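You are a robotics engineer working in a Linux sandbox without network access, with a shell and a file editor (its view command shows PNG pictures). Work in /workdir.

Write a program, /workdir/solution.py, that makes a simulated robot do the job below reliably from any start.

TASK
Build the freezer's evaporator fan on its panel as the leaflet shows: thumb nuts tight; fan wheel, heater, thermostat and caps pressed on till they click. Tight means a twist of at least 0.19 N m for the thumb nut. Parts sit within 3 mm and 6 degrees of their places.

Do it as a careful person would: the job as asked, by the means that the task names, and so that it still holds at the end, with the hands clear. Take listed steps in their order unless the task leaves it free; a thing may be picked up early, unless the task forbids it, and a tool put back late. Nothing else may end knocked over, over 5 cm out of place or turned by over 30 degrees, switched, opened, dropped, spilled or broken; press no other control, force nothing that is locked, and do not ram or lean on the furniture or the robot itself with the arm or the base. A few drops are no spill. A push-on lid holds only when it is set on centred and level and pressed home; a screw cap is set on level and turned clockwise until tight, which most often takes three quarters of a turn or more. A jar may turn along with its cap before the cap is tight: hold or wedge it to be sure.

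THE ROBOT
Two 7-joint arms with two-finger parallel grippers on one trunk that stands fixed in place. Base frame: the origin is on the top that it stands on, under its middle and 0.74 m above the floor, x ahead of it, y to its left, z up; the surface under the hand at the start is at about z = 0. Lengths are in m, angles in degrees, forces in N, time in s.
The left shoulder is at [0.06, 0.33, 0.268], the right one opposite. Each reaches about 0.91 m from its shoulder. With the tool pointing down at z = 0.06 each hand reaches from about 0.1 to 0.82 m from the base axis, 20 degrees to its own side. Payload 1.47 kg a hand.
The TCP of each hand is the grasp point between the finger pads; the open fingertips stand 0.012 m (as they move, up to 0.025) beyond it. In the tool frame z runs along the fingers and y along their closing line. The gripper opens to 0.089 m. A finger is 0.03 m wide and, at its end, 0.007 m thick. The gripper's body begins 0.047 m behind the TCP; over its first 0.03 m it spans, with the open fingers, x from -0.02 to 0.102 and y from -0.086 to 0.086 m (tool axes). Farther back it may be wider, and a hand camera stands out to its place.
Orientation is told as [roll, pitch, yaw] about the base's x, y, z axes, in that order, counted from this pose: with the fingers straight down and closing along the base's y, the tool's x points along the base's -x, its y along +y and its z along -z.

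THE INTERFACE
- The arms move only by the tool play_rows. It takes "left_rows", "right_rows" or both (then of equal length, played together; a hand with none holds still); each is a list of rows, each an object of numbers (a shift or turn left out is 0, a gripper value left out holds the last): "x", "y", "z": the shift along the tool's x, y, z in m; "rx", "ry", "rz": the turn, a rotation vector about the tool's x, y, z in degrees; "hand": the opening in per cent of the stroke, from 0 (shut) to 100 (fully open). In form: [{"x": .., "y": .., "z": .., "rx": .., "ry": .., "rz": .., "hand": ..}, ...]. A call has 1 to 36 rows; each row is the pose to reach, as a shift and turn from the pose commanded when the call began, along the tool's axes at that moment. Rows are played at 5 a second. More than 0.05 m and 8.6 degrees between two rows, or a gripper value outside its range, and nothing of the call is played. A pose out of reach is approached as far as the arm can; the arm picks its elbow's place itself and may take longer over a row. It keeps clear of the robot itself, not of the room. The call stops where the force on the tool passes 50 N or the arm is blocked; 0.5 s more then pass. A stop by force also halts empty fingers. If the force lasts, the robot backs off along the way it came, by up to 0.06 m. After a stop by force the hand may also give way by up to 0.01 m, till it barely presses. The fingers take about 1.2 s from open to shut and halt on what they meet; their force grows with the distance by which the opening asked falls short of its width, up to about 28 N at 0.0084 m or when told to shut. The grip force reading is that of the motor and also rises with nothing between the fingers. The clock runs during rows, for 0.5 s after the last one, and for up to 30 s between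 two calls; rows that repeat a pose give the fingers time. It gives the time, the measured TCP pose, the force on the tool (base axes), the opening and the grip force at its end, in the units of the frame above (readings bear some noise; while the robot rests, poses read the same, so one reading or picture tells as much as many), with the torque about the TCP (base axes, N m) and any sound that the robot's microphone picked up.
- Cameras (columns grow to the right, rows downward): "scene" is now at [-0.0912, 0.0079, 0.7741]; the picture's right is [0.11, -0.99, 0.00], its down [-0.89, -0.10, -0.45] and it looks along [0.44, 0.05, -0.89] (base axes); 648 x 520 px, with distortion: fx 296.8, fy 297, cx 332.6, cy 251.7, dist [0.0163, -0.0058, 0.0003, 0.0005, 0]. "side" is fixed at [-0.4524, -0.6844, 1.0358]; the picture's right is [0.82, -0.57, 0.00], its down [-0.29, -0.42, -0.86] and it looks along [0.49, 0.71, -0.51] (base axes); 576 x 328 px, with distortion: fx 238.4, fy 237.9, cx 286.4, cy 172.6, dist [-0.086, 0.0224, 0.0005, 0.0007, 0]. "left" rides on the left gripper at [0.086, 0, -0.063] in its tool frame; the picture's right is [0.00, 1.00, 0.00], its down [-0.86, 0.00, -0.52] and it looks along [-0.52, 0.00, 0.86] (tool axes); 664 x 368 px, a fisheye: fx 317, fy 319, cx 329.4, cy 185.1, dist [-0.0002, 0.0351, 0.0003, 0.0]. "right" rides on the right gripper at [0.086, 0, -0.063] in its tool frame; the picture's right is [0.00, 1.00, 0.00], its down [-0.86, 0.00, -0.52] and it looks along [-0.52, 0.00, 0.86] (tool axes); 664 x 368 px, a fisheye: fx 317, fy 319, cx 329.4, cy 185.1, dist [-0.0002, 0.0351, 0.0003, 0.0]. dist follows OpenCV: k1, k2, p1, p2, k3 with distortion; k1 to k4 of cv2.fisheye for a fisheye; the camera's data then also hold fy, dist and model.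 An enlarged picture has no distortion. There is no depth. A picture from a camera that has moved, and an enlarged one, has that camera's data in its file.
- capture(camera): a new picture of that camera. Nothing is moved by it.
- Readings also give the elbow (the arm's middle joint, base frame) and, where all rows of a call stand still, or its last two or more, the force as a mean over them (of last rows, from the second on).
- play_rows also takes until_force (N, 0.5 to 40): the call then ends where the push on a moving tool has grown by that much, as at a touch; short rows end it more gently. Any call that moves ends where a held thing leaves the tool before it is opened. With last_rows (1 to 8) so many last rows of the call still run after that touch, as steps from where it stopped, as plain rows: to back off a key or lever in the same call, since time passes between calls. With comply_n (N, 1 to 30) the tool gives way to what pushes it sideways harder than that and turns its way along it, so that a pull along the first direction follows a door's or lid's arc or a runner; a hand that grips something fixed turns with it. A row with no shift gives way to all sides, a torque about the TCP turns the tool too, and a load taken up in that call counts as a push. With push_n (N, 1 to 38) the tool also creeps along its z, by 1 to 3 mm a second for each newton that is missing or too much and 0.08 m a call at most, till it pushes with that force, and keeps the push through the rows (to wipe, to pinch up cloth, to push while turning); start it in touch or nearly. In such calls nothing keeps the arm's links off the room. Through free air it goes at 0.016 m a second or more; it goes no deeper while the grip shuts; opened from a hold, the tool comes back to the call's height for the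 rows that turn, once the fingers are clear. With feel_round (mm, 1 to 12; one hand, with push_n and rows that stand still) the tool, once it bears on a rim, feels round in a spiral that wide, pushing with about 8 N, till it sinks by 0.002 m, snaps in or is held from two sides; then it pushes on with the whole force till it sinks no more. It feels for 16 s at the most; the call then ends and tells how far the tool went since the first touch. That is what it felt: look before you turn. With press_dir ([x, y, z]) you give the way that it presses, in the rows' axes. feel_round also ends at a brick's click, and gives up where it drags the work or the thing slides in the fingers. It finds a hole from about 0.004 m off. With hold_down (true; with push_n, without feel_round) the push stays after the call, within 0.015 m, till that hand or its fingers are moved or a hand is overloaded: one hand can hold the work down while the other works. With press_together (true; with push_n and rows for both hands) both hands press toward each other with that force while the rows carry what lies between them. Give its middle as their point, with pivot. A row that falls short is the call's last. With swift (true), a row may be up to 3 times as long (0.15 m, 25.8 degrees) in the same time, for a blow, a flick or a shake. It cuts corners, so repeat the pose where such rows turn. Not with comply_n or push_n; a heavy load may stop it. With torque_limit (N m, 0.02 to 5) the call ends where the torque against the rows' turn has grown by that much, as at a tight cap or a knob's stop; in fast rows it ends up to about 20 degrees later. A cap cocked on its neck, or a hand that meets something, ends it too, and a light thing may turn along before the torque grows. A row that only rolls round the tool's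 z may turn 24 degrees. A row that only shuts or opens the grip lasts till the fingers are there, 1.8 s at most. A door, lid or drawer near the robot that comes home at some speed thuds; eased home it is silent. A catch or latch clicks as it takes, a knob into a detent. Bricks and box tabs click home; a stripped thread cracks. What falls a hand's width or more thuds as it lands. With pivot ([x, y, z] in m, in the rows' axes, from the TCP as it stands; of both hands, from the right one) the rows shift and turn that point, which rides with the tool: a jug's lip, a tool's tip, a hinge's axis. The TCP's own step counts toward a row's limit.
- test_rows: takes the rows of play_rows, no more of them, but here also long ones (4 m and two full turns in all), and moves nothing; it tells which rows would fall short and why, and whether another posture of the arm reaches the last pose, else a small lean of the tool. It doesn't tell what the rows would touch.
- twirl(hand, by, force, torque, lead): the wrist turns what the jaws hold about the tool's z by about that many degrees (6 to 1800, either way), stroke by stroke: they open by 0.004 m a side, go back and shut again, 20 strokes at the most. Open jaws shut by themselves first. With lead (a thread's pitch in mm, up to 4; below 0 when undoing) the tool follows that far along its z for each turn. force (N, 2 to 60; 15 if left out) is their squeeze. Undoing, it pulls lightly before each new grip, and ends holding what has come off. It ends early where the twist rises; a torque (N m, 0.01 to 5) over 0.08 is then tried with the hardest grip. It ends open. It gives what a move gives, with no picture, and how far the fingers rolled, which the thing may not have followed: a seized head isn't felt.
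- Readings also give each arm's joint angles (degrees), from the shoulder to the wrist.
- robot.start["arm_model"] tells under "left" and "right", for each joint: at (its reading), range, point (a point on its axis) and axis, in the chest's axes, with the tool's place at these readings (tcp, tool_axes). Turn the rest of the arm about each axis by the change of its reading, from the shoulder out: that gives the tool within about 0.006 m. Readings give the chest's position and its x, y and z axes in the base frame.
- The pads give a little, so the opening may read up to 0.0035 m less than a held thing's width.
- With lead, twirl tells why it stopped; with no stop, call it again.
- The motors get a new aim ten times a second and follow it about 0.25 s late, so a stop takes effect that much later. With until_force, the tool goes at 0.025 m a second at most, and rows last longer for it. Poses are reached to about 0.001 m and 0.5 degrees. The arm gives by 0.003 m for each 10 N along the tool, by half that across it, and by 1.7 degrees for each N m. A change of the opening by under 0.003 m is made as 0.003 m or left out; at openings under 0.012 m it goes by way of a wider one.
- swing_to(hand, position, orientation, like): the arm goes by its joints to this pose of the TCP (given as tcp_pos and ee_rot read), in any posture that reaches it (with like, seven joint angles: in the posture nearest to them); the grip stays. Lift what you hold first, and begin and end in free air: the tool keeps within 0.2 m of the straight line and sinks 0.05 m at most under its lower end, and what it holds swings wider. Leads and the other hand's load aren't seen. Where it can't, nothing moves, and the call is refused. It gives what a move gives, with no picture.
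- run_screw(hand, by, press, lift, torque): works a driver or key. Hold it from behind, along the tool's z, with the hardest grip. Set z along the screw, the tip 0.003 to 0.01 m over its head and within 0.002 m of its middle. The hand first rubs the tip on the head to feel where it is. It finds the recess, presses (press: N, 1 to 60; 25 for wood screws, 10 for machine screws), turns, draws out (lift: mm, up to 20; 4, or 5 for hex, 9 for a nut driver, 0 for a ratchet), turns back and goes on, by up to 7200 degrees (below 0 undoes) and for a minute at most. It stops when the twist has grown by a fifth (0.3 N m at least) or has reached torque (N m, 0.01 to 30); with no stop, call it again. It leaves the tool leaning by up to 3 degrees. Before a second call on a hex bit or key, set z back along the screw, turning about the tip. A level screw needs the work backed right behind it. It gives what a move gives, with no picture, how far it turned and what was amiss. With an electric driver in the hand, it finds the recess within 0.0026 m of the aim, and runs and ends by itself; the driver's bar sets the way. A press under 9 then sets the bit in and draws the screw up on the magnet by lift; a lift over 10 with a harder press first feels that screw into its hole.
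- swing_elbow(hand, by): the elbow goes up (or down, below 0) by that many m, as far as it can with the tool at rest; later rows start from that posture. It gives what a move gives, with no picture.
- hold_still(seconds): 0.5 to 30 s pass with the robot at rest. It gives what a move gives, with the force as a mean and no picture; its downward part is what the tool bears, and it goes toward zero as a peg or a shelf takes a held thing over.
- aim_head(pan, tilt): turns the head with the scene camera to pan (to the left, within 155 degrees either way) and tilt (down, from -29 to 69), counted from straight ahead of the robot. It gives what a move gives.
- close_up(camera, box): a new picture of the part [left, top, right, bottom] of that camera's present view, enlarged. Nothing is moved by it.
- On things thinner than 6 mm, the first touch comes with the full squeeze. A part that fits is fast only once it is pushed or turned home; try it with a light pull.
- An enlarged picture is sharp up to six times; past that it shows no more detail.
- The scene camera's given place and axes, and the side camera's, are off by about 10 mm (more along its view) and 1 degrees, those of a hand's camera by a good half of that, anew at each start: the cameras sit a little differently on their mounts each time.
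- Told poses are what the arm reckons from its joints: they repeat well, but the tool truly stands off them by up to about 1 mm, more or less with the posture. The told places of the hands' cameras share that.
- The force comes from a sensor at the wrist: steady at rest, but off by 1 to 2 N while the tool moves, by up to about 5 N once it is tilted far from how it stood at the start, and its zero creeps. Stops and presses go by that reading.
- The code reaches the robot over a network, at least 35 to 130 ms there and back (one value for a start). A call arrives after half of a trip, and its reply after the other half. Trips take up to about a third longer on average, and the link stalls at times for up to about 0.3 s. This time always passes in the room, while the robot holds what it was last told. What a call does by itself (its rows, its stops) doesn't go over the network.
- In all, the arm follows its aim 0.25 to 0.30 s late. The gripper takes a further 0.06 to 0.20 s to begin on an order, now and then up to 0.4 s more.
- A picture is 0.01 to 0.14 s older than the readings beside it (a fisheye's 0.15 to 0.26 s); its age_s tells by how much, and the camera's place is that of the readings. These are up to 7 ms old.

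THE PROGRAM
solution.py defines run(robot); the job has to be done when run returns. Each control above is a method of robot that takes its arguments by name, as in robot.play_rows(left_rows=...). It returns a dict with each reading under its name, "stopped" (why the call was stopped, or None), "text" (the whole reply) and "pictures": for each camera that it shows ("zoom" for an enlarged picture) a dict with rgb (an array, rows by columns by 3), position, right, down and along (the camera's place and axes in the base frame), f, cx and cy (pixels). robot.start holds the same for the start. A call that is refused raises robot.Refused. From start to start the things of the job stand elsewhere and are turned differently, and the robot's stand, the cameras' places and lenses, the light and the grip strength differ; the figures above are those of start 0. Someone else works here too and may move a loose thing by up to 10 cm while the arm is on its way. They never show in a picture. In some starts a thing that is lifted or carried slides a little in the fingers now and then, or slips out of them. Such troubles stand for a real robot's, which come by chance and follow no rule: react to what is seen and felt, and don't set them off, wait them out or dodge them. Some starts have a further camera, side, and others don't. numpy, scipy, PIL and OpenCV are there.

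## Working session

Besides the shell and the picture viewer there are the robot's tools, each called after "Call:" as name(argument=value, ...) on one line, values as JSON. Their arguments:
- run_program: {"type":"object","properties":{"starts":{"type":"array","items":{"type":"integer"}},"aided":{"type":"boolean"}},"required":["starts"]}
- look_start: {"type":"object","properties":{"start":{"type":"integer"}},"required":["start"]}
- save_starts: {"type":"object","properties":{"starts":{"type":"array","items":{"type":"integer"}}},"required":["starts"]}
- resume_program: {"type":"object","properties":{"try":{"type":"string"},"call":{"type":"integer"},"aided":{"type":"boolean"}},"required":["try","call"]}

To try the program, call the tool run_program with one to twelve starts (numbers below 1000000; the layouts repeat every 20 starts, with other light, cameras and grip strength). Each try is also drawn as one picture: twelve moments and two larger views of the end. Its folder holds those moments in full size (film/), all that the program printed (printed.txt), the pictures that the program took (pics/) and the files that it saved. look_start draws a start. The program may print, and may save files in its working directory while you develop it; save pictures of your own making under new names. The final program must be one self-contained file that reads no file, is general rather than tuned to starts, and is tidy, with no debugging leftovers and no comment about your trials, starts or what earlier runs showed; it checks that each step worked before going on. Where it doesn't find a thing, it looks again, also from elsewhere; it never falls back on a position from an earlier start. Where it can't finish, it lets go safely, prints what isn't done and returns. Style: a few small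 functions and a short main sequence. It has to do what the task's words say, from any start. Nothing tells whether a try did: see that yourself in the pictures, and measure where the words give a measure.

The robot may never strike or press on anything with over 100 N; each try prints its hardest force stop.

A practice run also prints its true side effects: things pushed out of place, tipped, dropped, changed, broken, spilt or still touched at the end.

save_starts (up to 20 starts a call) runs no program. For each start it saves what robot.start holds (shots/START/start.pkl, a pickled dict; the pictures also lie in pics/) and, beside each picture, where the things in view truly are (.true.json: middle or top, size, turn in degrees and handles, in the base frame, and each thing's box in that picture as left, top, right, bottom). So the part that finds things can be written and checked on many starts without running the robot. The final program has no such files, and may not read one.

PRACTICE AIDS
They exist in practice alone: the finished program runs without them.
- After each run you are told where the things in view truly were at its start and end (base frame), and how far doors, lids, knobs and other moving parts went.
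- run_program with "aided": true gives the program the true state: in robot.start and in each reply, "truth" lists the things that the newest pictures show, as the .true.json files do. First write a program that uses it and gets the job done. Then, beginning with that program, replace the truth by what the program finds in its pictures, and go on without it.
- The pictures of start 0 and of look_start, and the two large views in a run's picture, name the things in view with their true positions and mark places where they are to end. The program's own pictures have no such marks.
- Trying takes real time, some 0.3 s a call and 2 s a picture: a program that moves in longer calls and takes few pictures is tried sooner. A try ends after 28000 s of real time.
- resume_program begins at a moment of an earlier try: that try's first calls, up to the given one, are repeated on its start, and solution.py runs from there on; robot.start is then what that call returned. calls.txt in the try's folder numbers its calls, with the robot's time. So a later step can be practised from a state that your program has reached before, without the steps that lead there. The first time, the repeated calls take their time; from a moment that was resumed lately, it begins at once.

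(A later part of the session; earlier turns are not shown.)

```bash
cd /workdir; cat src/c_parts.py src/d_hand.py
```

```text
# ---------------------------------------------------------------- the panel and its parts

# The panel's frame lies under the fan's axis; its x points to the heater, its y to the motor's coil.
PILLARS = [(x, y) for x in (-64, 64) for y in (-64, 64)]
STUDS = [(-46, 0), (46, 0)]
SIDES = (-1, 1)
PLATE = (-89, 199, -94.3, 94.3, 1.4, 11.4)


def panel_shape(with_outline):
    def strip(x, y0, y1, z0, z1):
        return [((x, y0, z0), (x, y0, z1)), ((x, y0, z1), (x, y1, z1)), ((x, y1, z1), (x, y1, z0))]

    guides = [line for s in SIDES for line in strip(30.9 * s, 31, 44.9, 12, 39.5)]
    clips = [line for a in SIDES for b in SIDES for line in strip(127 + 10.3 * a, 61.1 * b, 70.9 * b, 13.4, 31.9)]
    return Shape(
        cylinders=[(*p, 7.37, 12, 116, 5.93) for p in PILLARS] + [(*p, 3, 116, 142.8) for p in PILLARS]
        + [(*p, 3, 12, 86.9) for p in STUDS] + [(0, 0, 16, 12, 17.1), (171, 30, 14.5, 12, 19.8)],
        boxes=[(-26, 26, 30.1, 45.9, 12, 25.2), (119.2, 134.8, 76.2, 79.9, 12, 28.6),
               (119.2, 134.8, -79.9, -76.2, 12, 28.6)] + [PLATE] * with_outline,
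        circles=[(0, 0, 12.55, 17.1), (171, 30, 10.3, 19.8)] + [(*p, 1.65, 145) for p in PILLARS]
        + [(*p, 1.95, 88.3) for p in STUDS],
        lines=guides + clips,
        bulk=[PLATE, (25.5, 30.5, 31.5, 44.5, 11, 36), (-30.5, -25.5, 31.5, 44.5, 11, 36),
              (118, 136, 61.5, 71, 11, 25), (118, 136, -71, -61.5, 11, 25)])


def tube(radius, height, bore):
    return Shape([(0, 0, radius, 0, height)], circles=[(0, 0, bore, height)])


def nut_shape():
    corners = [(12.93 * np.cos(a), 12.93 * np.sin(a)) for a in np.radians(range(0, 361, 30))]
    lines = [((*a, z), (*b, z)) for a, b in zip(corners, corners[1:]) for z in (4, 14)]
    return Shape(circles=[(0, 0, 3.3, 14)], lines=lines, bulk=[(0, 0, 12.6, 4, 14)])


def wheel_shape():
    outline = [(11.8, -25.7, 3), (35, -35.6, 3), (44, -35.9, 3)] + [(50, 32.8 * k, 10 + 7 * k) for k in np.linspace(-1, 1, 7)]
    outline += [(44, 35.9, 17), (35, 35.6, 17), (11.8, 25.7, 17)]
    blades = [[moved(upright(yaw=a + blade), (r, 0, z)) for r, a, z in outline] for blade in range(0, 360, 90)]
    return Shape([(0, 0, 11.8, 16, 29)], lines=[line for b in blades for line in zip(b, b[1:])], bulk=[(0, 0, 49, 0, 2.5)])


PANEL, PANEL_DETAILS = panel_shape(True), panel_shape(False)


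@dataclass(eq=False)
class Part:
    name: str
    shape: Shape
    colour: str
    patch: tuple          # radius and height of a circle that has this colour
    size: float           # the radius that takes it all in
    width: float          # between the fingers
    tips: tuple           # where the fingertips go
    period: int = 0       # the turn after which it looks the same; 0 if round
    round_grip: bool = True   # else the fingers close along its y, or its x if that is its width
    rest: float = 0       # how high its origin is over the surface that it waits on
    across: int = 0       # the tool's turn against it where the grip isn't round
    squeeze: float = 0    # the opening that is asked to hold it; rubber is held lightly


SPACER = Part("spacer", tube(7, 56, 3.5), "white", (5.3, 56), 7, 14, (0, 0, 32))
BUSH = Part("bush", tube(12, 14, 4.85), "black", (8.5, 14), 12, 24, (0, 0, 6), squeeze=21.4)
NUT = Part("thumb nut", nut_shape(), "gold", (8, 14), 13, 25.5, (0, 0, 3), 30)
GROMMET = Part("grommet", tube(8, 12, 3.5), "red", (5.8, 12), 8, 16, (0, 0, 2), squeeze=13.6)
CAP = Part("cap", Shape([(0, 0, 7.5, 0, 16), (0, 0, 7.4, 16, 19, 4.5)]), "white", (2.5, 19), 7.5, 15, (0, 0, 3))
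THERMOSTAT = Part("thermostat", Shape([(0, 0, 9.95, 0, 7.5), (0, 0, 11.4, 7.5, 19.5)]), "orange", (6, 20), 11.5, 23, (0, 0, 9.5))
WHEEL = Part("fan wheel", wheel_shape(), "white", (6, 30), 50, 23.6, (0, 0, 19), 90)
GUARD = Part("guard", Shape([(0, 0, 15.1, 0, 16)] + [(*p, 8, 0, 4) for p in PILLARS], circles=[(*p, 3.7, 4) for p in PILLARS],
                            hoops=[(r, 4.5, 1.25) for r in (29.4, 43.4, 57.4)]), "black", (8, 16), 99, 30, (0, 0, 7), 90)
STRAP = Part("strap", Shape(boxes=[(-57.85, 57.85, -11.9, 11.9, -0.4, 9)], circles=[(0, 0, 4.4, 9)] + [(*p, 3.65, 9) for p in STUDS]),
             "blue", (8, 9), 59, 24, (0, 0, 2), 180, False)
HEATER = Part("heater", Lying([(0, 0, 6.1, -58, 58), (0, 0, 6.9, 58, 74.7), (0, 0, 6.9, -74.7, -58)]),
              "tan", (2.5, 5.5), 75, 12, (0, 0, -5), 180, False, rest=7, across=90)
MOTOR = Part("motor", Shape([(0, 0, 16, 33, 37, 12), (0, 0, 4.5, 37, 46), (0, 0, 2.45, 47, 89.5)],
                            [(-24, 24, -22, 24.3, 13.5, 32.8), (17, 23.9, 24.3, 45.8, 13.3, 32.7), (-23.9, -17, 24.3, 45.8, 13.3, 32.7),
                             (15, 17, 24.5, 50, 9.2, 36.8), (-17, -15, 24.5, 50, 9.2, 36.8)],
                            bulk=[(-15, 15, 26, 47, 11, 35), (0, 0, 12, 9, 13), (0, 0, 4.5, 0, 9)]),
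             "any", (8, 37), 55, 4.9, (0, 0, 54), 360, False, rest=3)

COLOURS = {
    "any": lambda r, g, b: True,
    "white": lambda r, g, b: min(r, g, b) > 0.72 * max(r, g, b) and g > 70,
    "black": lambda r, g, b: min(r, g, b) > 0.6 * max(r, g, b) - 8,
    "gold": lambda r, g, b: b < 0.75 * g and 0.7 * g < r < 1.5 * g,
    "red": lambda r, g, b: r > 1.4 * max(g, b),
    "orange": lambda r, g, b: r > 1.1 * g > 1.2 * b,
    "blue": lambda r, g, b: b > 1.25 * r and b > 1.1 * g,
    "tan": lambda r, g, b: r > 0.95 * b,
}

# The leaflet's steps: a part, its seat on the panel, the height at which it has to be lined up with it,
# what makes it fast, and the height of the motor's shaft if it has to get over that first.
Step = namedtuple("Step", "part seat entry hold shaft", defaults=["nothing", 0])
STEPS = [
    *[Step(SPACER, upright(*p, 12), 88.3) for p in STUDS],
    Step(BUSH, upright(0, 0, 12), 17, "ring"),
    Step(MOTOR, upright(0, 0, 17), 26),
    Step(BUSH, upright(0, 0, 54), 63, shaft=108),
    Step(STRAP, upright(0, 0, 68), 88.3, shaft=108),
    *[Step(NUT, upright(*p, 77), 88.3, "thread") for p in STUDS],
    Step(WHEEL, upright(0, 0, 93), 108, "click"),
    Step(THERMOSTAT, upright(171, 30, 13), 21, "click"),
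    Step(HEATER, upright(127, 0, 27.5), 38, "click"),
    *[Step(GROMMET, upright(*p, 116), 145) for p in PILLARS],
    Step(GUARD, upright(0, 0, 129.3), 145),
    *[Step(CAP, upright(*p, 133.1), 145, "click") for p in PILLARS],
]


# ---------------------------------------------------------------- the arms

CARRY = 245   # the TCP's height when it travels
DOWN = np.diag([-1.0, 1, -1, 1])   # the tool's axes with the fingers straight down
MOUNT = np.array([[0, -0.8562, -0.5166, 86], [1, 0, 0, 0], [0, -0.5166, 0.8562, -64], [0, 0, 0, 1]])
LINKS = [(0, 0, 0), (0, 0, 293), (52.5, 0, 0), (-77.4, 0, 342.5), (0, 0, 0), (-76, 0, 97), (0, 0, 149.8)]
WRIST_STAGES = [(0, 40), (50, 20), (100, 17), (145, 10), (160, -30)]
JOINT_RANGE = np.array([[-168, 168], [-109, 111], [-168, 168], [4, 176], [-168, 168], [-88, 171], [-168, 168]])


def finger_length(gap):
    """How far the fingertips stand beyond the TCP."""
    return np.sqrt(55 ** 2 - (gap / 2 - 9) ** 2) - 30


def gripper(gap):
    """The gripper's bulk in the tool frame."""
    g, tip = gap / 2, finger_length(gap)
    finger = [(-15, 15, g, g + thick, tip - upper, tip - lower)
              for lower, upper, thick in ((0, 10, 9), (10, 28, 15), (28, 44, 22), (44, 56, 29), (56, 100, max(41, 55 - g)))]
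    other = [(x0, x1, -y1, -y0, z0, z1) for x0, x1, y0, y1, z0, z1 in finger]
    body = [(-22, 22, -48, 48, -75, -48), (-50, 38, -45, 45, -125, -75), (38, 70, -12, 12, -100, -70), (70, 102, -14, 14, -85, -48)]
    return finger + other + body


def tool_pose(side, joints):
    T = pose((60, 330 * side, 268))
    for k, (angle, link) in enumerate(zip(joints, LINKS)):
        T = T @ pose(turn=(0, angle, 0) if k % 2 else (0, 0, -side * angle)) @ pose(link)
    return T @ upright(yaw=180)


def postures(side, T, flipped):
    """Joint angles that give the tool pose T, with the wrist on the shoulder's side of the tool or, flipped, beyond it."""
    def about_y(a):
        return pose(turn=(0, np.degrees(a), 0))[:3, :3]

    upper, fore = np.array([52.5, 0, 293]), np.array([-77.4, 0, 342.5])
    shoulder, axis = np.array([60, 330 * side, 268]), T[:3, 2]
    outward = (T[:3, 3] - shoulder) * (1, 1, 0)
    if flipped and np.linalg.norm(outward) > 300:
        return []
    outward = unit(outward - axis * (outward @ axis))
    offset = -0.866 * outward + 0.5 * side * np.cross(outward, axis) if flipped else outward
    span = T[:3, 3] - 246.8 * axis - 76 * offset - shoulder
    bend = (span @ span - upper @ upper - fore @ fore) / (2 * np.linalg.norm(upper) * np.linalg.norm(fore))
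    q4 = np.arccos(np.clip(bend, -1, 1)) + np.arctan2(upper[0], upper[2]) - np.arctan2(fore[0], fore[2])
    local = about_y(-q4) @ upper + fore
    cosine = local[2] / np.hypot(span @ axis, span @ offset)
    if max(abs(bend), abs(cosine)) >= 1:
        return []
    found, R6 = [], np.c_[-offset, np.cross(offset, axis), axis]
    for elbow in SIDES:
        a = np.arctan2(span @ offset, span @ axis) + elbow * np.arccos(cosine)
        forearm = np.cos(a) * axis + np.sin(a) * offset
        normal = (span - local[2] * forearm) / local[0]
        R4 = np.c_[normal, np.cross(forearm, normal), forearm]
        R3, M, N = R4 @ about_y(-q4), R4.T @ R6, R6.T @ T[:3, :3]
        for s in SIDES:
            q = np.degrees([np.arctan2(s * R3[1, 2], s * R3[0, 2]), s * np.arccos(np.clip(R3[2, 2], -1, 1)),
                            np.arctan2(s * R3[2, 1], -s * R3[2, 0]), q4, np.arctan2(-M[0, 1], M[1, 1]),
                            np.arctan2(-M[2, 0], M[2, 2]), np.arctan2(-N[1, 0], -N[0, 0])])
            q[::2] *= -side
            if np.all(q > JOINT_RANGE[:, 0]) and np.all(q < JOINT_RANGE[:, 1]):
                found.append(q)
    return sorted(found, key=lambda q: abs(q[2]))


class Hand:
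    """One arm with its gripper and camera."""

    def __init__(self, robot, name):
        self.robot, self.name, self.side = robot, name, 1 if name == "left" else -1
        self.reply, self.mount = robot.start, MOUNT
        self.part = self.held = None   # what it holds, and that part's pose in the tool frame
        self.aim, self.parked = self.pose, False   # the pose that was last commanded
        self.bias, self.gauged, self.origin, self.clicked = np.eye(4), None, None, False

    def call(self, control, **arguments):
        """Runs a control; returns why it was stopped, or None."""
        self.reply = getattr(self.robot, control)(**arguments)
        self.listen(self.reply)
        if self.part and self.gap < self.part.width / 2:
            self.part, self.aim = None, self.pose
            raise Setback("the part slipped out of the fingers")
        return self.reply["stopped"]

    def listen(self, reply):
        self.clicked |= "snap" in reply["text"] or "click" in reply["text"]
        return reply

    def read(self, key):
        return np.array(self.reply[f"{self.name}_{key}"])

    @property
    def pose(self):
        turn = Rotation.from_euler("xyz", self.read("ee_rot"), degrees=True)
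        return pose(1000 * self.read("tcp_pos"), turn.as_rotvec(degrees=True)) @ DOWN

    @property
    def gap(self):
        return 1000 * float(self.read("finger_gap"))

    @property
    def flipped(self):
        return abs(self.read("joint angles")[4]) > 100

    def reach(self, T):
        """How far a pose is from this arm's shoulder, seen from above."""
        return np.hypot(T[0, 3] - 60, T[1, 3] - 330 * self.side)

    def rows(self, goal, step=40.0):
        way = as_vector(inverse(self.aim) @ goal)
        n = min(35, int(max(np.linalg.norm(way[:3]) / step, np.linalg.norm(way[3:5]) / 6, abs(way[5]) / 6)) + 1)
        way[:3] /= 1000
        rows = [dict(zip(("x", "y", "z", "rx", "ry", "rz"), (way * min(k, n) / n).tolist())) for k in range(1, n + 2)]
        return {f"{self.name}_rows": rows}

    def move(self, goal, step=40.0, **options):
        stopped = self.call("play_rows", **self.rows(goal, step), **options)
        self.aim = self.pose if stopped or "push_n" in options else goal
        return stopped

    def lift(self, by, step=40.0, **options):
        return self.move(raised(self.aim, by), step, **options)

    def work(self, control, **arguments):
        """Runs a control that moves the tool by itself; returns why it was stopped, or None."""
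        stopped = self.call(control, **arguments)
        self.aim = self.pose
        return stopped

    def can_move(self, goal):
        return "short" not in self.robot.test_rows(**self.rows(goal))["text"]

    def open(self, gap):
        for _ in range(3):
            if not self.call("play_rows", **{f"{self.name}_rows": [{"hand": min(100.0, gap / 0.889)}]}):
                return
            self.aim = self.pose

    def swing_to(self, goal, joints):
        turn = Rotation.from_matrix((goal @ DOWN)[:3, :3]).as_euler("xyz", degrees=True)
        try:
            self.call("swing_to", hand=self.name, position=(goal[:3, 3] / 1000).tolist(), orientation=turn.tolist(),
                      like=[float(q) for q in joints])
        except self.robot.Refused:
            return False
        self.aim, self.parked = goal if apart(self.pose, goal) < 2 else self.pose, False
        return apart(self.pose, goal) < 5

    def change_sides(self):
        """Takes the wrist to the tool's other side, with the arm drawn in and the hand raised."""
        for roll, pitch in WRIST_STAGES[::-1 if self.flipped else 1]:
            joints = (0, -60, 0, 150, roll, pitch, 0)
            self.swing_to(tool_pose(self.side, joints), joints)

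    def swing(self, goal, flipped=False):
        """Goes to a pose through free air; tells whether it got there."""
        options = postures(self.side, goal, flipped)
        if options and flipped != self.flipped:
            self.change_sides()
        if not options or flipped != self.flipped:
            return False
        return self.swing_to(goal, options[0]) or self.can_move(goal) and not self.move(goal)

    def look(self, middle=None, size=None):
        """An enlarged picture of so many mm round a point, or of as much as one takes in."""
        time.sleep(0.2)
        camera, centre, half = self.pose @ self.mount, np.array([329.4, 185.1]), 184
        if middle is not None:
            p = moved(inverse(camera), middle)
            centre = centre + 318 * np.arctan2(np.hypot(*p[:2]), p[2]) * unit(p[:2])
            half = np.clip(318 * np.arctan(size / 2 / np.linalg.norm(p)), 50, 184)
        centre = np.clip(centre, half, np.array([664, 368]) - half)
        box = [int(v) for v in np.r_[centre - half, centre + half]]
        picture = self.listen(self.robot.close_up(camera=self.name, box=box))["pictures"]["zoom"]
        gap = max(self.gap, self.part.width) if self.part else self.gap
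        return View(picture, camera, [(Shape(bulk=gripper(gap)[:10]), self.pose)])
```

```bash
cd /workdir; cat src/e_bench.py
```

```text
# ---------------------------------------------------------------- finding things

TRAY, RIM = 4, 14   # the heights of the trays' floors and rims
TILES = np.array([(x, y) for x in range(100, 600, 90) for y in range(-630, 700, 90)])
LOOKOUTS = [(330, 330, 90), (330, -230, 270), (330, 460, 90), (330, -110, 270), (330, 200, 90), (330, -360, 270),
            (420, 330, 180), (420, -260, 180), (300, 420, 270), (300, -330, 90), (330, 60, 90), (330, 60, 270)]


@dataclass(eq=False)
class Thing:
    part: Part
    pose: np.ndarray
    tries: int = 0


class Bench:
    """What is known of the work: the panel's pose, the steps done, the loose parts, the tray on
    each side (half its length and width, and its pose), and tool poses at which the fingers were blocked."""

    def __init__(self):
        self.panel, self.done, self.loose, self.trays, self.bumps = None, [], [], {}, []

    def mounted(self):
        return [(step.part.shape, self.panel @ step.seat) for step in self.done]

    def solids(self, but=None):
        loose = [(thing.part.shape, thing.pose) for thing in self.loose if thing is not but]
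        return [(PANEL, self.panel)] + self.mounted() + loose

    def known(self, part):
        return [thing for thing in self.loose if thing.part is part]

    def missing(self):
        """The kinds of parts of which fewer are known than are still needed."""
        needed = [step.part for step in STEPS[len(self.done):]]
        return [part for part in dict.fromkeys(needed) if len(self.known(part)) < needed.count(part)]


def level(T):
    return upright(*T[:2, 3], 0, yaw_of(T))


def fit_panel(view, bench, start, rough, others=()):
    """The panel's pose in a picture, or None if it isn't near start."""
    def others_at(T):
        return [(step.part.shape, T @ step.seat) for step in bench.done] + list(others)

    if rough:
        start = fit([view], PANEL, level(start), (8, 8, rough, 0.5, 0.5, 3), 6, others_at(start)).pose
    found = fit([view], PANEL_DETAILS, start, (1.5, 1.5, 1, 0.25, 0.25, 0.5), 1.5, others_at(start), raised(start, 80))
    return found.pose if found.share > 0.45 and found.count > 80 else None


def search_panel(view, bench, middle, radius, others=()):
    mounted = [(step.part.shape, step.seat) for step in bench.done]
    for _, start in search(view, PANEL, np.eye(4), middle, radius, range(0, 360, 3), 4, mounted):
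        found = fit_panel(view, bench, start, 4, others)
        if found is not None:
            return found


def hover(hand, x, y, z=CARRY, prefer=180):
    """Brings the hand over a place, with its camera turned about the way that is preferred."""
    yaws = sorted(range(0, 360, 15), key=lambda yaw: abs(wrapped(yaw - prefer)))
    return any(hand.swing(upright(x, y, z, yaw) @ DOWN) for yaw in yaws)


def find_panel(hand, bench):
    for x, y, yaw in ((310, 70, 90), (310, 70, 270), (310, 170, 180), (310, -30, 180), (400, 70, 90), (240, 70, 270)):
        if hover(hand, x, y, 320, yaw):
            found = search_panel(hand.look(), bench, (x, y), 220)
            if found is not None:
                bench.panel = found
                return
    raise Trouble("the panel was not found")


def solve_mount(seen, panel):
    """The camera's mount and the panel's pose that best explain pairs of a tool pose and the panel's pose to the camera."""
    def solution(v):
        return pose(v[:3], v[3:6]) @ MOUNT, level(panel) @ pose((*v[6:8], 0), v[8:])

    def errors(v):
        mount, place = solution(v)
        wrong = [as_vector(inverse(place @ upright(z=80)) @ tool @ mount @ T @ upright(z=80)) for tool, T in seen]
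        return np.r_[(np.array(wrong) / (0.2, 0.2, 0.3, 0.08, 0.08, 0.08)).ravel(), v[:6] / (5, 5, 5, 0.6, 0.6, 0.6)]

    return solution(least_squares(errors, np.zeros(11), loss="soft_l1").x)


def calibrate(hand, bench):
    """Finds how the camera sits on the hand, from pictures of the panel while the wrist turns."""
    x, y = bench.panel[:2, 3]
    outward, shots = np.degrees(np.arctan2(y - 330 * hand.side, x - 60)), []
    for turn in (45, 135, 225, 315):
        goal = upright(x, y, CARRY, outward + turn) @ DOWN
        hand.move(goal) if shots else hand.swing(goal)
        shots.append((hand.pose, hand.look()))
    for _ in range(4):
        seen = []
        for tool, view in shots:
            view.camera = tool @ hand.mount
            found = fit_panel(view, bench, bench.panel, 4)
            found = search_panel(view, bench, (x, y), 130) if found is None else found
            if found is not None:
                seen.append((tool, inverse(view.camera) @ found))
        if len(seen) < 2:
            raise Trouble("the panel could not be measured")
        hand.mount, bench.panel = solve_mount(seen, bench.panel)


def has_colour(view, part, T):
    radius, height = part.patch
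    a = np.arange(12) * np.pi / 6
    colour = view.colour(moved(T, np.c_[radius * np.cos(a), radius * np.sin(a), 0 * a + height]))
    glares = colour.max() > 240 and part.colour in ("gold", "orange")
    return COLOURS[part.colour](*colour) or glares and colour[2] < 0.93 * colour[0]


def share_in_sight(view, part, T, others):
    """How much of a part's outline the picture would show."""
    eye = moved(inverse(T), view.camera[:3, 3])
    points = part.shape.edges(eye, 3)[0]
    return view.shows(moved(T, points[~part.shape.hides(points, eye, -0.2)]), others).mean()


def fit_part(views, part, starts, slack, reach, others, frame=None):
    """The best fit of a part from any of these starts; slack leaves out the turn about its axis."""
    if part is NUT:
        starts = [start @ upright(yaw=turn) for start in starts for turn in (0, 10, 20)]
    turn = 170 / part.size if part.period else 0.01
    return max((fit(views, part.shape, start, (*slack, turn), reach, others, frame) for start in starts), key=merit)


def fit_loose(view, part, start, others, slack=3.0, least=0.55):
    """The pose of a loose part near start, or None if the picture doesn't show it there."""
    found = fit_part([view], part, [start], (slack, slack, 1.5, 0.1, 0.1), slack, others)
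    if found.share > least and found.count > 15 and has_colour(view, part, found.pose):
        return found.pose


def overlaps(part, T, solids):
    points = part.shape.edges(np.array([0, 0, 500.0]), 4)[0]
    points = moved(T, np.vstack([points] + [points * (0.5, 0.5, 0) + (0, 0, z) for z in (1, 2.5, 4)]))
    return any(shape.distances(moved(inverse(place), points)).min() < -1.2 for shape, place in solids)


def find_trays(view, bench):
    """Notes where a teal tray is, if the picture shows more of it than is known."""
    r, g, b = cv2.GaussianBlur(view.rgb, (0, 0), 1.2).transpose(2, 0, 1)
    teal = (np.minimum(g, b) > 1.35 * r + 3) & (b < 1.35 * g) & (g < 1.35 * b)
    teal = cv2.morphologyEx(teal.astype(np.uint8), cv2.MORPH_OPEN, np.ones((5, 5), np.uint8))
    for outline in cv2.findContours(teal, cv2.RETR_EXTERNAL, cv2.CHAIN_APPROX_SIMPLE)[0]:
        (x, y), (length, width), yaw = cv2.minAreaRect(view.on_level(outline[:, 0], RIM)[:, :2].astype(np.float32))
        a, b, _ = bench.trays.get(y > 0, (80, 80, None))
        if 4.2 * a * b < length * width and max(length, width) < 340:
            bench.trays[y > 0] = (length / 2, width / 2, upright(x, y, 0, yaw))


def survey(hand, bench):
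    """Brings the list of loose parts up to date with what the hand's camera sees."""
    view, middle = hand.look(), hand.pose[:2, 3]
    find_trays(view, bench)
    for thing in list(bench.loose):
        others = bench.solids(but=thing)
        if np.hypot(*(thing.pose[:2, 3] - middle)) < 150 and share_in_sight(view, thing.part, thing.pose, others) > 0.6:
            found = fit_loose(view, thing.part, thing.pose, others)
            if found is None:
                bench.loose.remove(thing)
            else:
                thing.pose = found
    pixels = view.project(np.c_[TILES, np.zeros(len(TILES))])[0] / view.rgb.shape[1::-1]
    tiles = TILES[(np.abs(pixels - 0.5) < 0.6).all(1) & (np.hypot(*(TILES - middle).T) < 230)]
    for part in sorted(bench.missing(), key=lambda part: -part.size):
        cell = 3 if part.size > 40 else 1.5
        yaws = np.arange(0, part.period or 1, 110 * cell / part.size)
        guesses = [guess for tile in tiles for guess in search(view, part.shape, upright(z=TRAY + part.rest), tile, 46, yaws, cell)]
        for score, start in sorted(guesses, key=lambda guess: -guess[0])[:12]:
            if part in bench.missing() and score > 0.3 and not overlaps(part, start, bench.solids()):
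                found = fit_loose(view, part, start, bench.solids(), least=0.65)
                if found is not None and not overlaps(part, found, bench.solids()):
                    if share_in_sight(view, part, found, bench.solids()) > 0.6:
                        bench.loose.append(Thing(part, found))
```

```bash
cd /workdir; cat src/f_work.py src/g_main.py
```

```text
# ---------------------------------------------------------------- choosing a way to hold

ROBOT = Shape(bulk=[(60, 330, 62, 0, 350), (60, -330, 62, 0, 350), (0, 0, 55, 0, 80), (0, 0, 84, 80, 108), (0, 0, 35, 108, 800)])
LEAFLET = Shape(bulk=[(0, 200, -230, 230, -50, 450)])
OPENING, RELEASE = 9, 6   # how much wider than a part the jaws stand to take it, and to let it go


def obstacles(bench, but=None):
    """What a hand must keep off. The leaflet leans back somewhere behind the panel."""
    corners = moved(bench.panel, [(x, y, 0) for x in PLATE[:2] for y in PLATE[2:4]])
    leaflet = pose((max(500, corners[:, 0].max() + 15), corners[:, 1].mean(), 0), (0, 15, 0))
    rims = [(Shape(bulk=[(-a, a, -b, 7 - b, 0, RIM), (-a, a, b - 7, b, 0, RIM), (-a, 7 - a, -b, b, 0, RIM), (a - 7, a, -b, b, 0, RIM)]), T)
            for a, b, T in bench.trays.values()]
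    bumps = [(Shape(bulk=gripper(gap)[0:10:5]), raised(T, -10)) for gap, T in bench.bumps]
    return bench.solids(but) + rims + bumps + [(ROBOT, np.eye(4)), (LEAFLET, leaflet)]


def crowding(T, gap, solids):
    """A cost that grows as the gripper's underside comes close to things."""
    underside = [(x, y, z1) for x0, x1, y0, y1, _, z1 in gripper(gap)
                 for x in np.linspace(x0, x1, int(x1 - x0) // 4 + 2) for y in np.linspace(y0, y1, int(y1 - y0) // 4 + 2)]
    points = moved(T, underside)
    distances = np.concatenate([shape.distances(moved(inverse(place), points)) for shape, place in solids])
    return 100 * np.exp(-np.maximum(distances, -6) / 2).sum()


def overhead(T):
    return raised(T, CARRY - T[2, 3])


def arrive(hand, goals, gap, solids, dislike=lambda T: 0):
    """Brings the hand over the best of these poses, in a posture in which it can go down to it; returns which."""
    options = []
    for k, goal in enumerate(goals):
        cost = crowding(goal, gap, solids) + dislike(goal) + 2 * (180 - tilt_of(goal))
        for flipped in (False, True):
            joints = [postures(hand.side, T, flipped) for T in (goal, overhead(goal))]
            if all(joints):
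                strain = 12 * (joints[0][0][6] / 170) ** 4 + 5 * flipped + 20 * (flipped != hand.flipped)
                options.append((cost + strain, k, flipped))
    for _, k, flipped in sorted(options)[:30]:
        if hand.swing(overhead(goals[k]), flipped) and hand.can_move(goals[k]):
            return k
    raise Setback("the arm can't get there")


def grips(part, leans=(0,), shifts=(0,)):
    """Poses of the tool that hold a part, in the part's frame; shifted ones hold it nearer the fingers' edge."""
    turns = range(0, 360, 15) if part.round_grip else (part.across, part.across + 180)
    return [pose(part.tips) @ upright(z=15 * abs(np.sin(np.radians(lean))), yaw=turn) @ pose((shift, 0, 0), (0, lean, 0))
            @ upright(z=finger_length(part.width)) @ DOWN for turn in turns for lean in leans for shift in shifts]


# ---------------------------------------------------------------- the part in the hand

def look_at(hand, part, T, margin, aside=0):
    middle = moved(T, (0, 0, part.patch[1] / 2)) + aside * hand.pose[:3, 1]
    return hand.look(middle, 2 * (max(part.size, part.patch[1] / 2) + margin))


def fit_held(hand, bench, margin=8, slides=((0, 0, 0),)):
    """The held part's fit, in the tool frame, begun from where these slides (x, z, turn) would have left it."""
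    part, tips = hand.part, upright(z=finger_length(hand.part.width) - 5)
    views = [look_at(hand, part, hand.pose @ hand.held, margin, aside) for aside in ((-50, 50) if part.size > 80 else (0,))]
    starts = [hand.pose @ tips @ pose((x, 0, z), (0, turn, 0)) @ inverse(tips) @ hand.held for x, z, turn in slides]
    found = fit_part(views, part, starts, (2, 0.7, 2, 0.5, 2), 1.5, bench.solids(), hand.pose @ tips)
    return found._replace(pose=inverse(hand.pose) @ found.pose)


def gauge_held(hand, bench):
    """Squeezed rubber looks smaller, so farther off. Its height, known while it still stands, tells by how much."""
    found = fit_held(hand, bench)
    middle = np.array([0, 0, hand.part.patch[1] / 2])
    sight = moved(found.pose, middle) - hand.mount[:3, 3]
    hand.bias = pose(sight * (moved(hand.held, middle) - moved(found.pose, middle))[2] / sight[2] * bool(hand.part.squeeze))
    hand.held, hand.gauged = hand.bias @ found.pose, found
    return found.share > 0.4


def grip_hard(hand, bench):
    """Squeezes a lightly held part, which changes its looks but not its place."""
    measure_held(hand, bench)
    hand.open(0)
    hand.gauged = fit_held(hand, bench)
    hand.bias = hand.held @ inverse(hand.gauged.pose)


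def measure_held(hand, bench):
    """Measures how the part sits between the fingers, unless too much of it is hidden."""
    found = fit_held(hand, bench)
    if found.count < 0.4 * hand.gauged.count:
        return
    if found.share < 0.8 * hand.gauged.share:
        slides = [(x, z, turn) for x in range(-6, 7, 3) for z in range(-9, 10, 3) for turn in (-10, 0, 10)]
        wider = fit_held(hand, bench, 18, slides)
        found = wider if wider.share > found.share + 0.08 else found
    recognised = found.share > 0.55 * hand.gauged.share
    if recognised:
        hand.held = hand.bias @ found.pose
    if not recognised or tilt_of(hand.held) < 155:
        hand.open(0)
        raise Setback("the part has shifted too far in the fingers")


def take(hand, bench, thing):
    """Picks a loose part up."""
    part, gap = thing.part, thing.part.width + OPENING
    options = grips(part, (0, -12) if hand.reach(thing.pose) < 150 and part is not NUT else (0,), (0, -5, 5, -10, 10))
    off_centre = lambda T: 0.5 * moved(inverse(T) @ thing.pose, part.tips)[0] ** 2
    grip = options[arrive(hand, [thing.pose @ option for option in options], gap, obstacles(bench, thing), off_centre)]
    planned = crowding(thing.pose @ grip, gap, obstacles(bench, thing))
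    survey(hand, bench)
    if thing not in bench.loose or crowding(thing.pose @ grip, gap, obstacles(bench, thing)) > 2 * planned + 20:
        raise Setback("things no longer lie as they did")
    hand.open(gap)
    hand.move(raised(thing.pose @ grip, 40))
    found = fit_loose(look_at(hand, part, thing.pose, 15), part, thing.pose, bench.solids(but=thing))
    bench.loose.remove(thing)
    if found is None:
        raise Setback("the part is not where it was")
    if hand.move(found @ grip, 5, until_force=6):
        bench.bumps.append((gap, hand.pose))
        raise Setback("the fingers did not get to the part")
    hand.open(part.squeeze)
    hand.part, hand.held, hand.clicked = part, inverse(hand.pose) @ found, False
    if abs(hand.gap - part.width) > 4 or not gauge_held(hand, bench):
        let_go(hand, part)
        raise Setback("the fingers missed the part")
    hand.origin = found if found[2, 3] < 15 else hand.origin
    if "force" in (hand.lift(20, 4, until_force=9) or ""):
        let_go(hand, part)
        raise Setback("the part is held fast")
    withdraw(hand)


def withdraw(hand):
    for _ in range(3):
        if hand.aim[2, 3] < CARRY - 5:
            hand.move(overhead(hand.aim))


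def let_go(hand, part):
    hand.part = None
    hand.open(part.width + RELEASE)
    hand.lift(25, 10)


def put_back(hand, bench):
    """Sets the held part down where it was taken."""
    part = hand.part
    places = [hand.origin @ upright(yaw=turn) for turn in range(0, 360, part.period or 15)]
    place = places[arrive(hand, [T @ inverse(hand.held) for T in places], part.width + RELEASE, obstacles(bench))]
    hand.move(raised(place, 25) @ inverse(hand.held))
    measure_held(hand, bench)
    hand.move(raised(place, -1) @ inverse(hand.held), 2, until_force=4)
    let_go(hand, part)
    bench.loose.append(Thing(part, place))
    withdraw(hand)


# ---------------------------------------------------------------- putting it on

NUDGES = [(0, 0), (0, 0)] + [(r * np.cos(a), r * np.sin(a)) for r in (0.9, 1.7) for a in np.radians((0, 180, 60, 240, 120, 300))]


def measure_panel(hand, bench, rough=0):
    view, held = hand.look(), [(hand.part.shape, hand.pose @ hand.held)] if hand.part else []
    found = fit_panel(view, bench, bench.panel, rough, held)
    if found is None:
        found = search_panel(view, bench, bench.panel[:2, 3], 130, held)
    if found is None:
        raise Setback("the panel is not where it was")
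    bench.panel = found


def height(hand, bench):
    """The held part's height in the panel's frame."""
    return (inverse(bench.panel) @ hand.pose @ hand.held)[2, 3]


def over_seat(hand, bench, seat, z):
    """The tool's pose that has the held part at this height over a seat."""
    return bench.panel @ raised(seat, z - seat[2, 3]) @ inverse(hand.held)


def hidden_share(part, T, eye, solids):
    """How much of a part's outline can't be seen from eye."""
    points = part.shape.edges(moved(inverse(T), eye), part.size / 6)[0]
    points = moved(T, points[~part.shape.hides(points, moved(inverse(T), eye), -0.2)])
    return np.any([shape.hides(moved(inverse(place), points), moved(inverse(place), eye), 1.5) for shape, place in solids], axis=0).mean()


def arrive_over_seat(hand, bench, step):
    """Brings the hand over a seat, turned so that it has room and sight; returns the seat, turned as the part would be."""
    def blindness(goal):
        T = raised(goal, max(step.entry, step.shaft) - step.seat[2, 3] + 2)
        facing_away = 1 + unit(moved(bench.panel, (20, 0, 0)) - goal[:3, 3]) @ goal[:3, 0]
        return 4 * facing_away + 80 * hidden_share(step.part, T @ hand.held, (T @ hand.mount)[:3, 3], solids)

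    solids = obstacles(bench)
    seats = [step.seat @ upright(yaw=turn) for turn in range(0, 360, step.part.period or 10)]
    goals = [over_seat(hand, bench, seat, seat[2, 3]) for seat in seats]
    return seats[arrive(hand, goals, step.part.width + RELEASE, solids, blindness)]


def line_up(hand, bench, step, seat):
    """Brings the held part just over its seat."""
    top = max(step.entry, step.shaft)
    for rough, z, pace, guard in ((1.5, top + 28, 40, {}), (0, top + 5, 8, {"until_force": 6})):
        measure_held(hand, bench)
        measure_panel(hand, bench, rough)
        if hand.move(over_seat(hand, bench, seat, z), pace, **guard):
            raise Setback("something is in the way")
    if step.shaft:
        hand.move(over_seat(hand, bench, seat, step.entry + 4), 3, until_force=5)
    if step.hold == "ring":
        grip_hard(hand, bench)


def push_home(hand):
    """Pushes harder and harder till the part clicks."""
    for force in (12, 20, 28, 36):
        if not hand.clicked:
            hand.lift(-6 - 0.4 * force, 0.8, until_force=force)
    return hand.clicked


def wriggle(hand, bench, low):
    """Turns a nut to and fro under a light push till it has sunk over the stud's tip."""
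    for turn in (-25, 25, -25, 25):
        if height(hand, bench) > low:
            hand.move(hand.pose @ hand.held @ upright(yaw=turn) @ inverse(hand.held), push_n=8)
    return height(hand, bench) < low


def slide_on(hand, bench, step, seat):
    """Lowers the held part onto its seat, trying round about it where the part is blocked."""
    low = seat[2, 3]
    for nudge in NUDGES:
        measure_held(hand, bench)
        measure_panel(hand, bench)
        aim = upright(*nudge) @ seat
        for z, pace in ((step.entry + 1.5, 1), (max(step.entry - 4, low - 1), 0.8), (low + 3, 2.5), (low - 1.5, 0.8)):
            if z < height(hand, bench) and hand.move(over_seat(hand, bench, aim, z), pace, until_force=6):
                break
        if step.hold == "click" and push_home(hand):
            return
        if step.hold == "thread" and wriggle(hand, bench, low + 7):
            return
        if step.part.squeeze and step.hold != "ring":
            measure_held(hand, bench)
        if step.hold in ("nothing", "ring") and height(hand, bench) < low + 2:
            return
        hand.move(over_seat(hand, bench, aim, step.entry + 4), 4)
    raise Setback("the part does not go on")


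def put_on(hand, bench, step):
    """Puts the held part on and lets it go; returns its seat."""
    seat = arrive_over_seat(hand, bench, step)
    line_up(hand, bench, step, seat)
    slide_on(hand, bench, step, seat)
    let_go(hand, step.part)
    return seat


# ---------------------------------------------------------------- seeing that it sits right

def measure_seated(hand, bench, step, seat):
    """The part's pose against its seat, or None if it isn't seen there."""
    measure_panel(hand, bench)
    T, part = bench.panel @ seat, step.part
    view = look_at(hand, part, raised(T, 3), 14)
    found = fit_part([view], part, [raised(T, z) for z in (0, 3, 6)], (1, 1, 2, 2, 2), 1.5, bench.solids())
    if found.share < 0.7:
        leans = [(0, 0), (12, 0), (-12, 0), (0, 12), (0, -12)][:5 if part.size < 20 else 1]
        starts = [raised(T, z) @ pose(turn=(*lean, 0)) for z in np.arange(0, step.entry - seat[2, 3] + 4, 3) for lean in leans]
        wider = fit_part([view], part, starts, (2, 2, 2, 4, 4), 2.5, bench.solids())
        found = wider if wider.share > found.share + 0.08 else found
    if found.share > 0.5 and found.count > 70:
        return inverse(T) @ found.pose


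def sits_right(off, leeway=1.0):
    return off is not None and np.hypot(*off[:2, 3]) < 2.5 and off[2, 3] < 2.2 * leeway and tilt_of(off) < 4 * leeway


def fingertips_at(hand, bench, seat, z, gap):
    """The tool's pose, turned as it is now, with the fingertips this far over a seat."""
    turn = yaw_of(inverse(bench.panel @ seat) @ hand.pose @ DOWN)
    return bench.panel @ seat @ upright(z=z + finger_length(gap), yaw=turn) @ DOWN


def tighten(hand, bench, step, seat):
    """Runs a nut down its stud till it has stood the twist twice in a row; returns its pose against its seat."""
    tight = 0
    for _ in range(12):
        off = measure_seated(hand, bench, step, seat)
        if off is None or np.hypot(*off[:2, 3]) > 3 or tight >= 2 and sits_right(off):
            return off
        hand.move(fingertips_at(hand, bench, seat, off[2, 3] + NUT.tips[2], NUT.width), 3, until_force=6)
        stopped = hand.work("twirl", hand=hand.name, by=720, force=15, torque=0.28, lead=1.5)
        tight = tight + 1 if "torque" in (stopped or "") else 0
    raise Trouble("a thumb nut does not get tight")


def press_down(hand, bench, step, seat, off):
    """Presses a part home with the fingertips."""
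    top = step.part.patch[1]
    hand.open(8)
    hand.move(fingertips_at(hand, bench, seat, top + 6 + (6 if off is None else off[2, 3]), 8), 4, until_force=6)
    hand.move(fingertips_at(hand, bench, seat, top - 5, 8), 1.5, until_force=14)
    if step.hold == "click":
        push_home(hand)
    hand.move(fingertips_at(hand, bench, seat, top + 18, 8), 6)
    hand.open(step.part.width + RELEASE)


def finish(hand, bench, step, seat):
    """Sees that a part which was let go is fast and sits right."""
    off = (tighten if step.hold == "thread" else measure_seated)(hand, bench, step, seat)
    if step.part.squeeze and not sits_right(off, 0.6) or step.hold == "click" and off is not None and not hand.clicked:
        press_down(hand, bench, step, seat, off)
        off = measure_seated(hand, bench, step, seat)
    if off is None:
        raise Setback("the part is not on its seat")
    if not sits_right(off) or step.hold == "click" and not hand.clicked:
        bench.loose.append(Thing(step.part, bench.panel @ seat @ off, tries=-10))
        raise Setback("the part sits askew")
    withdraw(hand)
    bench.done.append(step)


def visit(hand, bench, step):
    """Brings the empty hand where it would be after it had put a part on; returns the seat."""
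    hand.held = inverse(grips(step.part)[0])
    hand.open(step.part.width + OPENING)
    seat = arrive_over_seat(hand, bench, step)
    measure_panel(hand, bench, 1.5)
    hand.move(over_seat(hand, bench, seat, max(step.entry, step.shaft) + 25))
    hand.move(over_seat(hand, bench, seat, seat[2, 3] + 25), 5, until_force=5)
    return seat


# ---------------------------------------------------------------- the job

def park(hand):
    if not hand.parked:
        withdraw(hand)
        hand.parked = hover(hand, 240, 520 * hand.side, 300)


def call_up(hands, hand):
    """Gets the other arm out of this one's way."""
    park(next(other for other in hands if other is not hand))
    return hand


def get_ready(hands, bench):
    left, right = hands
    find_panel(call_up(hands, right), bench)
    for hand in (right, left):
        calibrate(call_up(hands, hand), bench)
        x, y, yaw = next(place for place in LOOKOUTS if place[1] * hand.side > 0)
        hover(hand, x, y, CARRY, yaw)
        survey(hand, bench)


def locate(hands, bench, part):
    """A loose part of this kind, the one that is easiest to get at; looks round till one is known."""
    def awkwardness(thing):
        solids = obstacles(bench, thing)
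        return 30 * thing.tries + min(crowding(thing.pose @ grip, part.width + OPENING, solids) for grip in grips(part))

    for x, y, yaw in sorted(LOOKOUTS, key=lambda place: hands[place[1] < 100].parked):
        if not bench.known(part) and hover(call_up(hands, hands[y < 100]), x, y, CARRY, yaw):
            survey(hands[y < 100], bench)
    if not bench.known(part):
        raise Trouble(f"no {part.name} was found")
    return min(bench.known(part), key=awkwardness)


def attempt(hand, bench, step, action):
    """Tells whether an action that ends over the step's seat has got the step done."""
    try:
        finish(hand, bench, step, action())
        return True
    except Setback as setback:
        print(f"{step.part.name}: {setback}")
        clear(hand, bench)
        return False


def do_step(hands, bench, step):
    def fetch_and_put_on():
        take(hand, bench, thing)
        return put_on(hand, bench, step)

    for _ in range(8):
        thing = locate(hands, bench, step.part)
        hand = call_up(hands, min(hands, key=lambda hand: max(hand.reach(thing.pose), hand.reach(bench.panel @ step.seat))))
        thing.tries += 1
        hand.gauged = None
        if attempt(hand, bench, step, fetch_and_put_on):
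            return
        if step.part in bench.missing():
            survey(hand, bench)
        if step.part in bench.missing() and hand.gauged and attempt(hand, bench, step, lambda: visit(hand, bench, step)):
            return
    raise Trouble(f"the {step.part.name} could not be put on")


def clear(hand, bench):
    """Gets the hand up and empty."""
    try:
        withdraw(hand)
        if hand.part:
            put_back(hand, bench)
    except Setback:
        withdraw(hand)


def run(robot):
    hands, bench = [Hand(robot, "left"), Hand(robot, "right")], Bench()
    try:
        get_ready(hands, bench)
        for step in STEPS:
            do_step(hands, bench, step)
        print("The fan is built.")
    except (Trouble, robot.Refused) as trouble:
        print(f"Stopped: {trouble}. Not put on:", ", ".join(step.part.name for step in STEPS[len(bench.done):]))
    for hand in hands:
        clear(hand, bench)
        park(hand)
```

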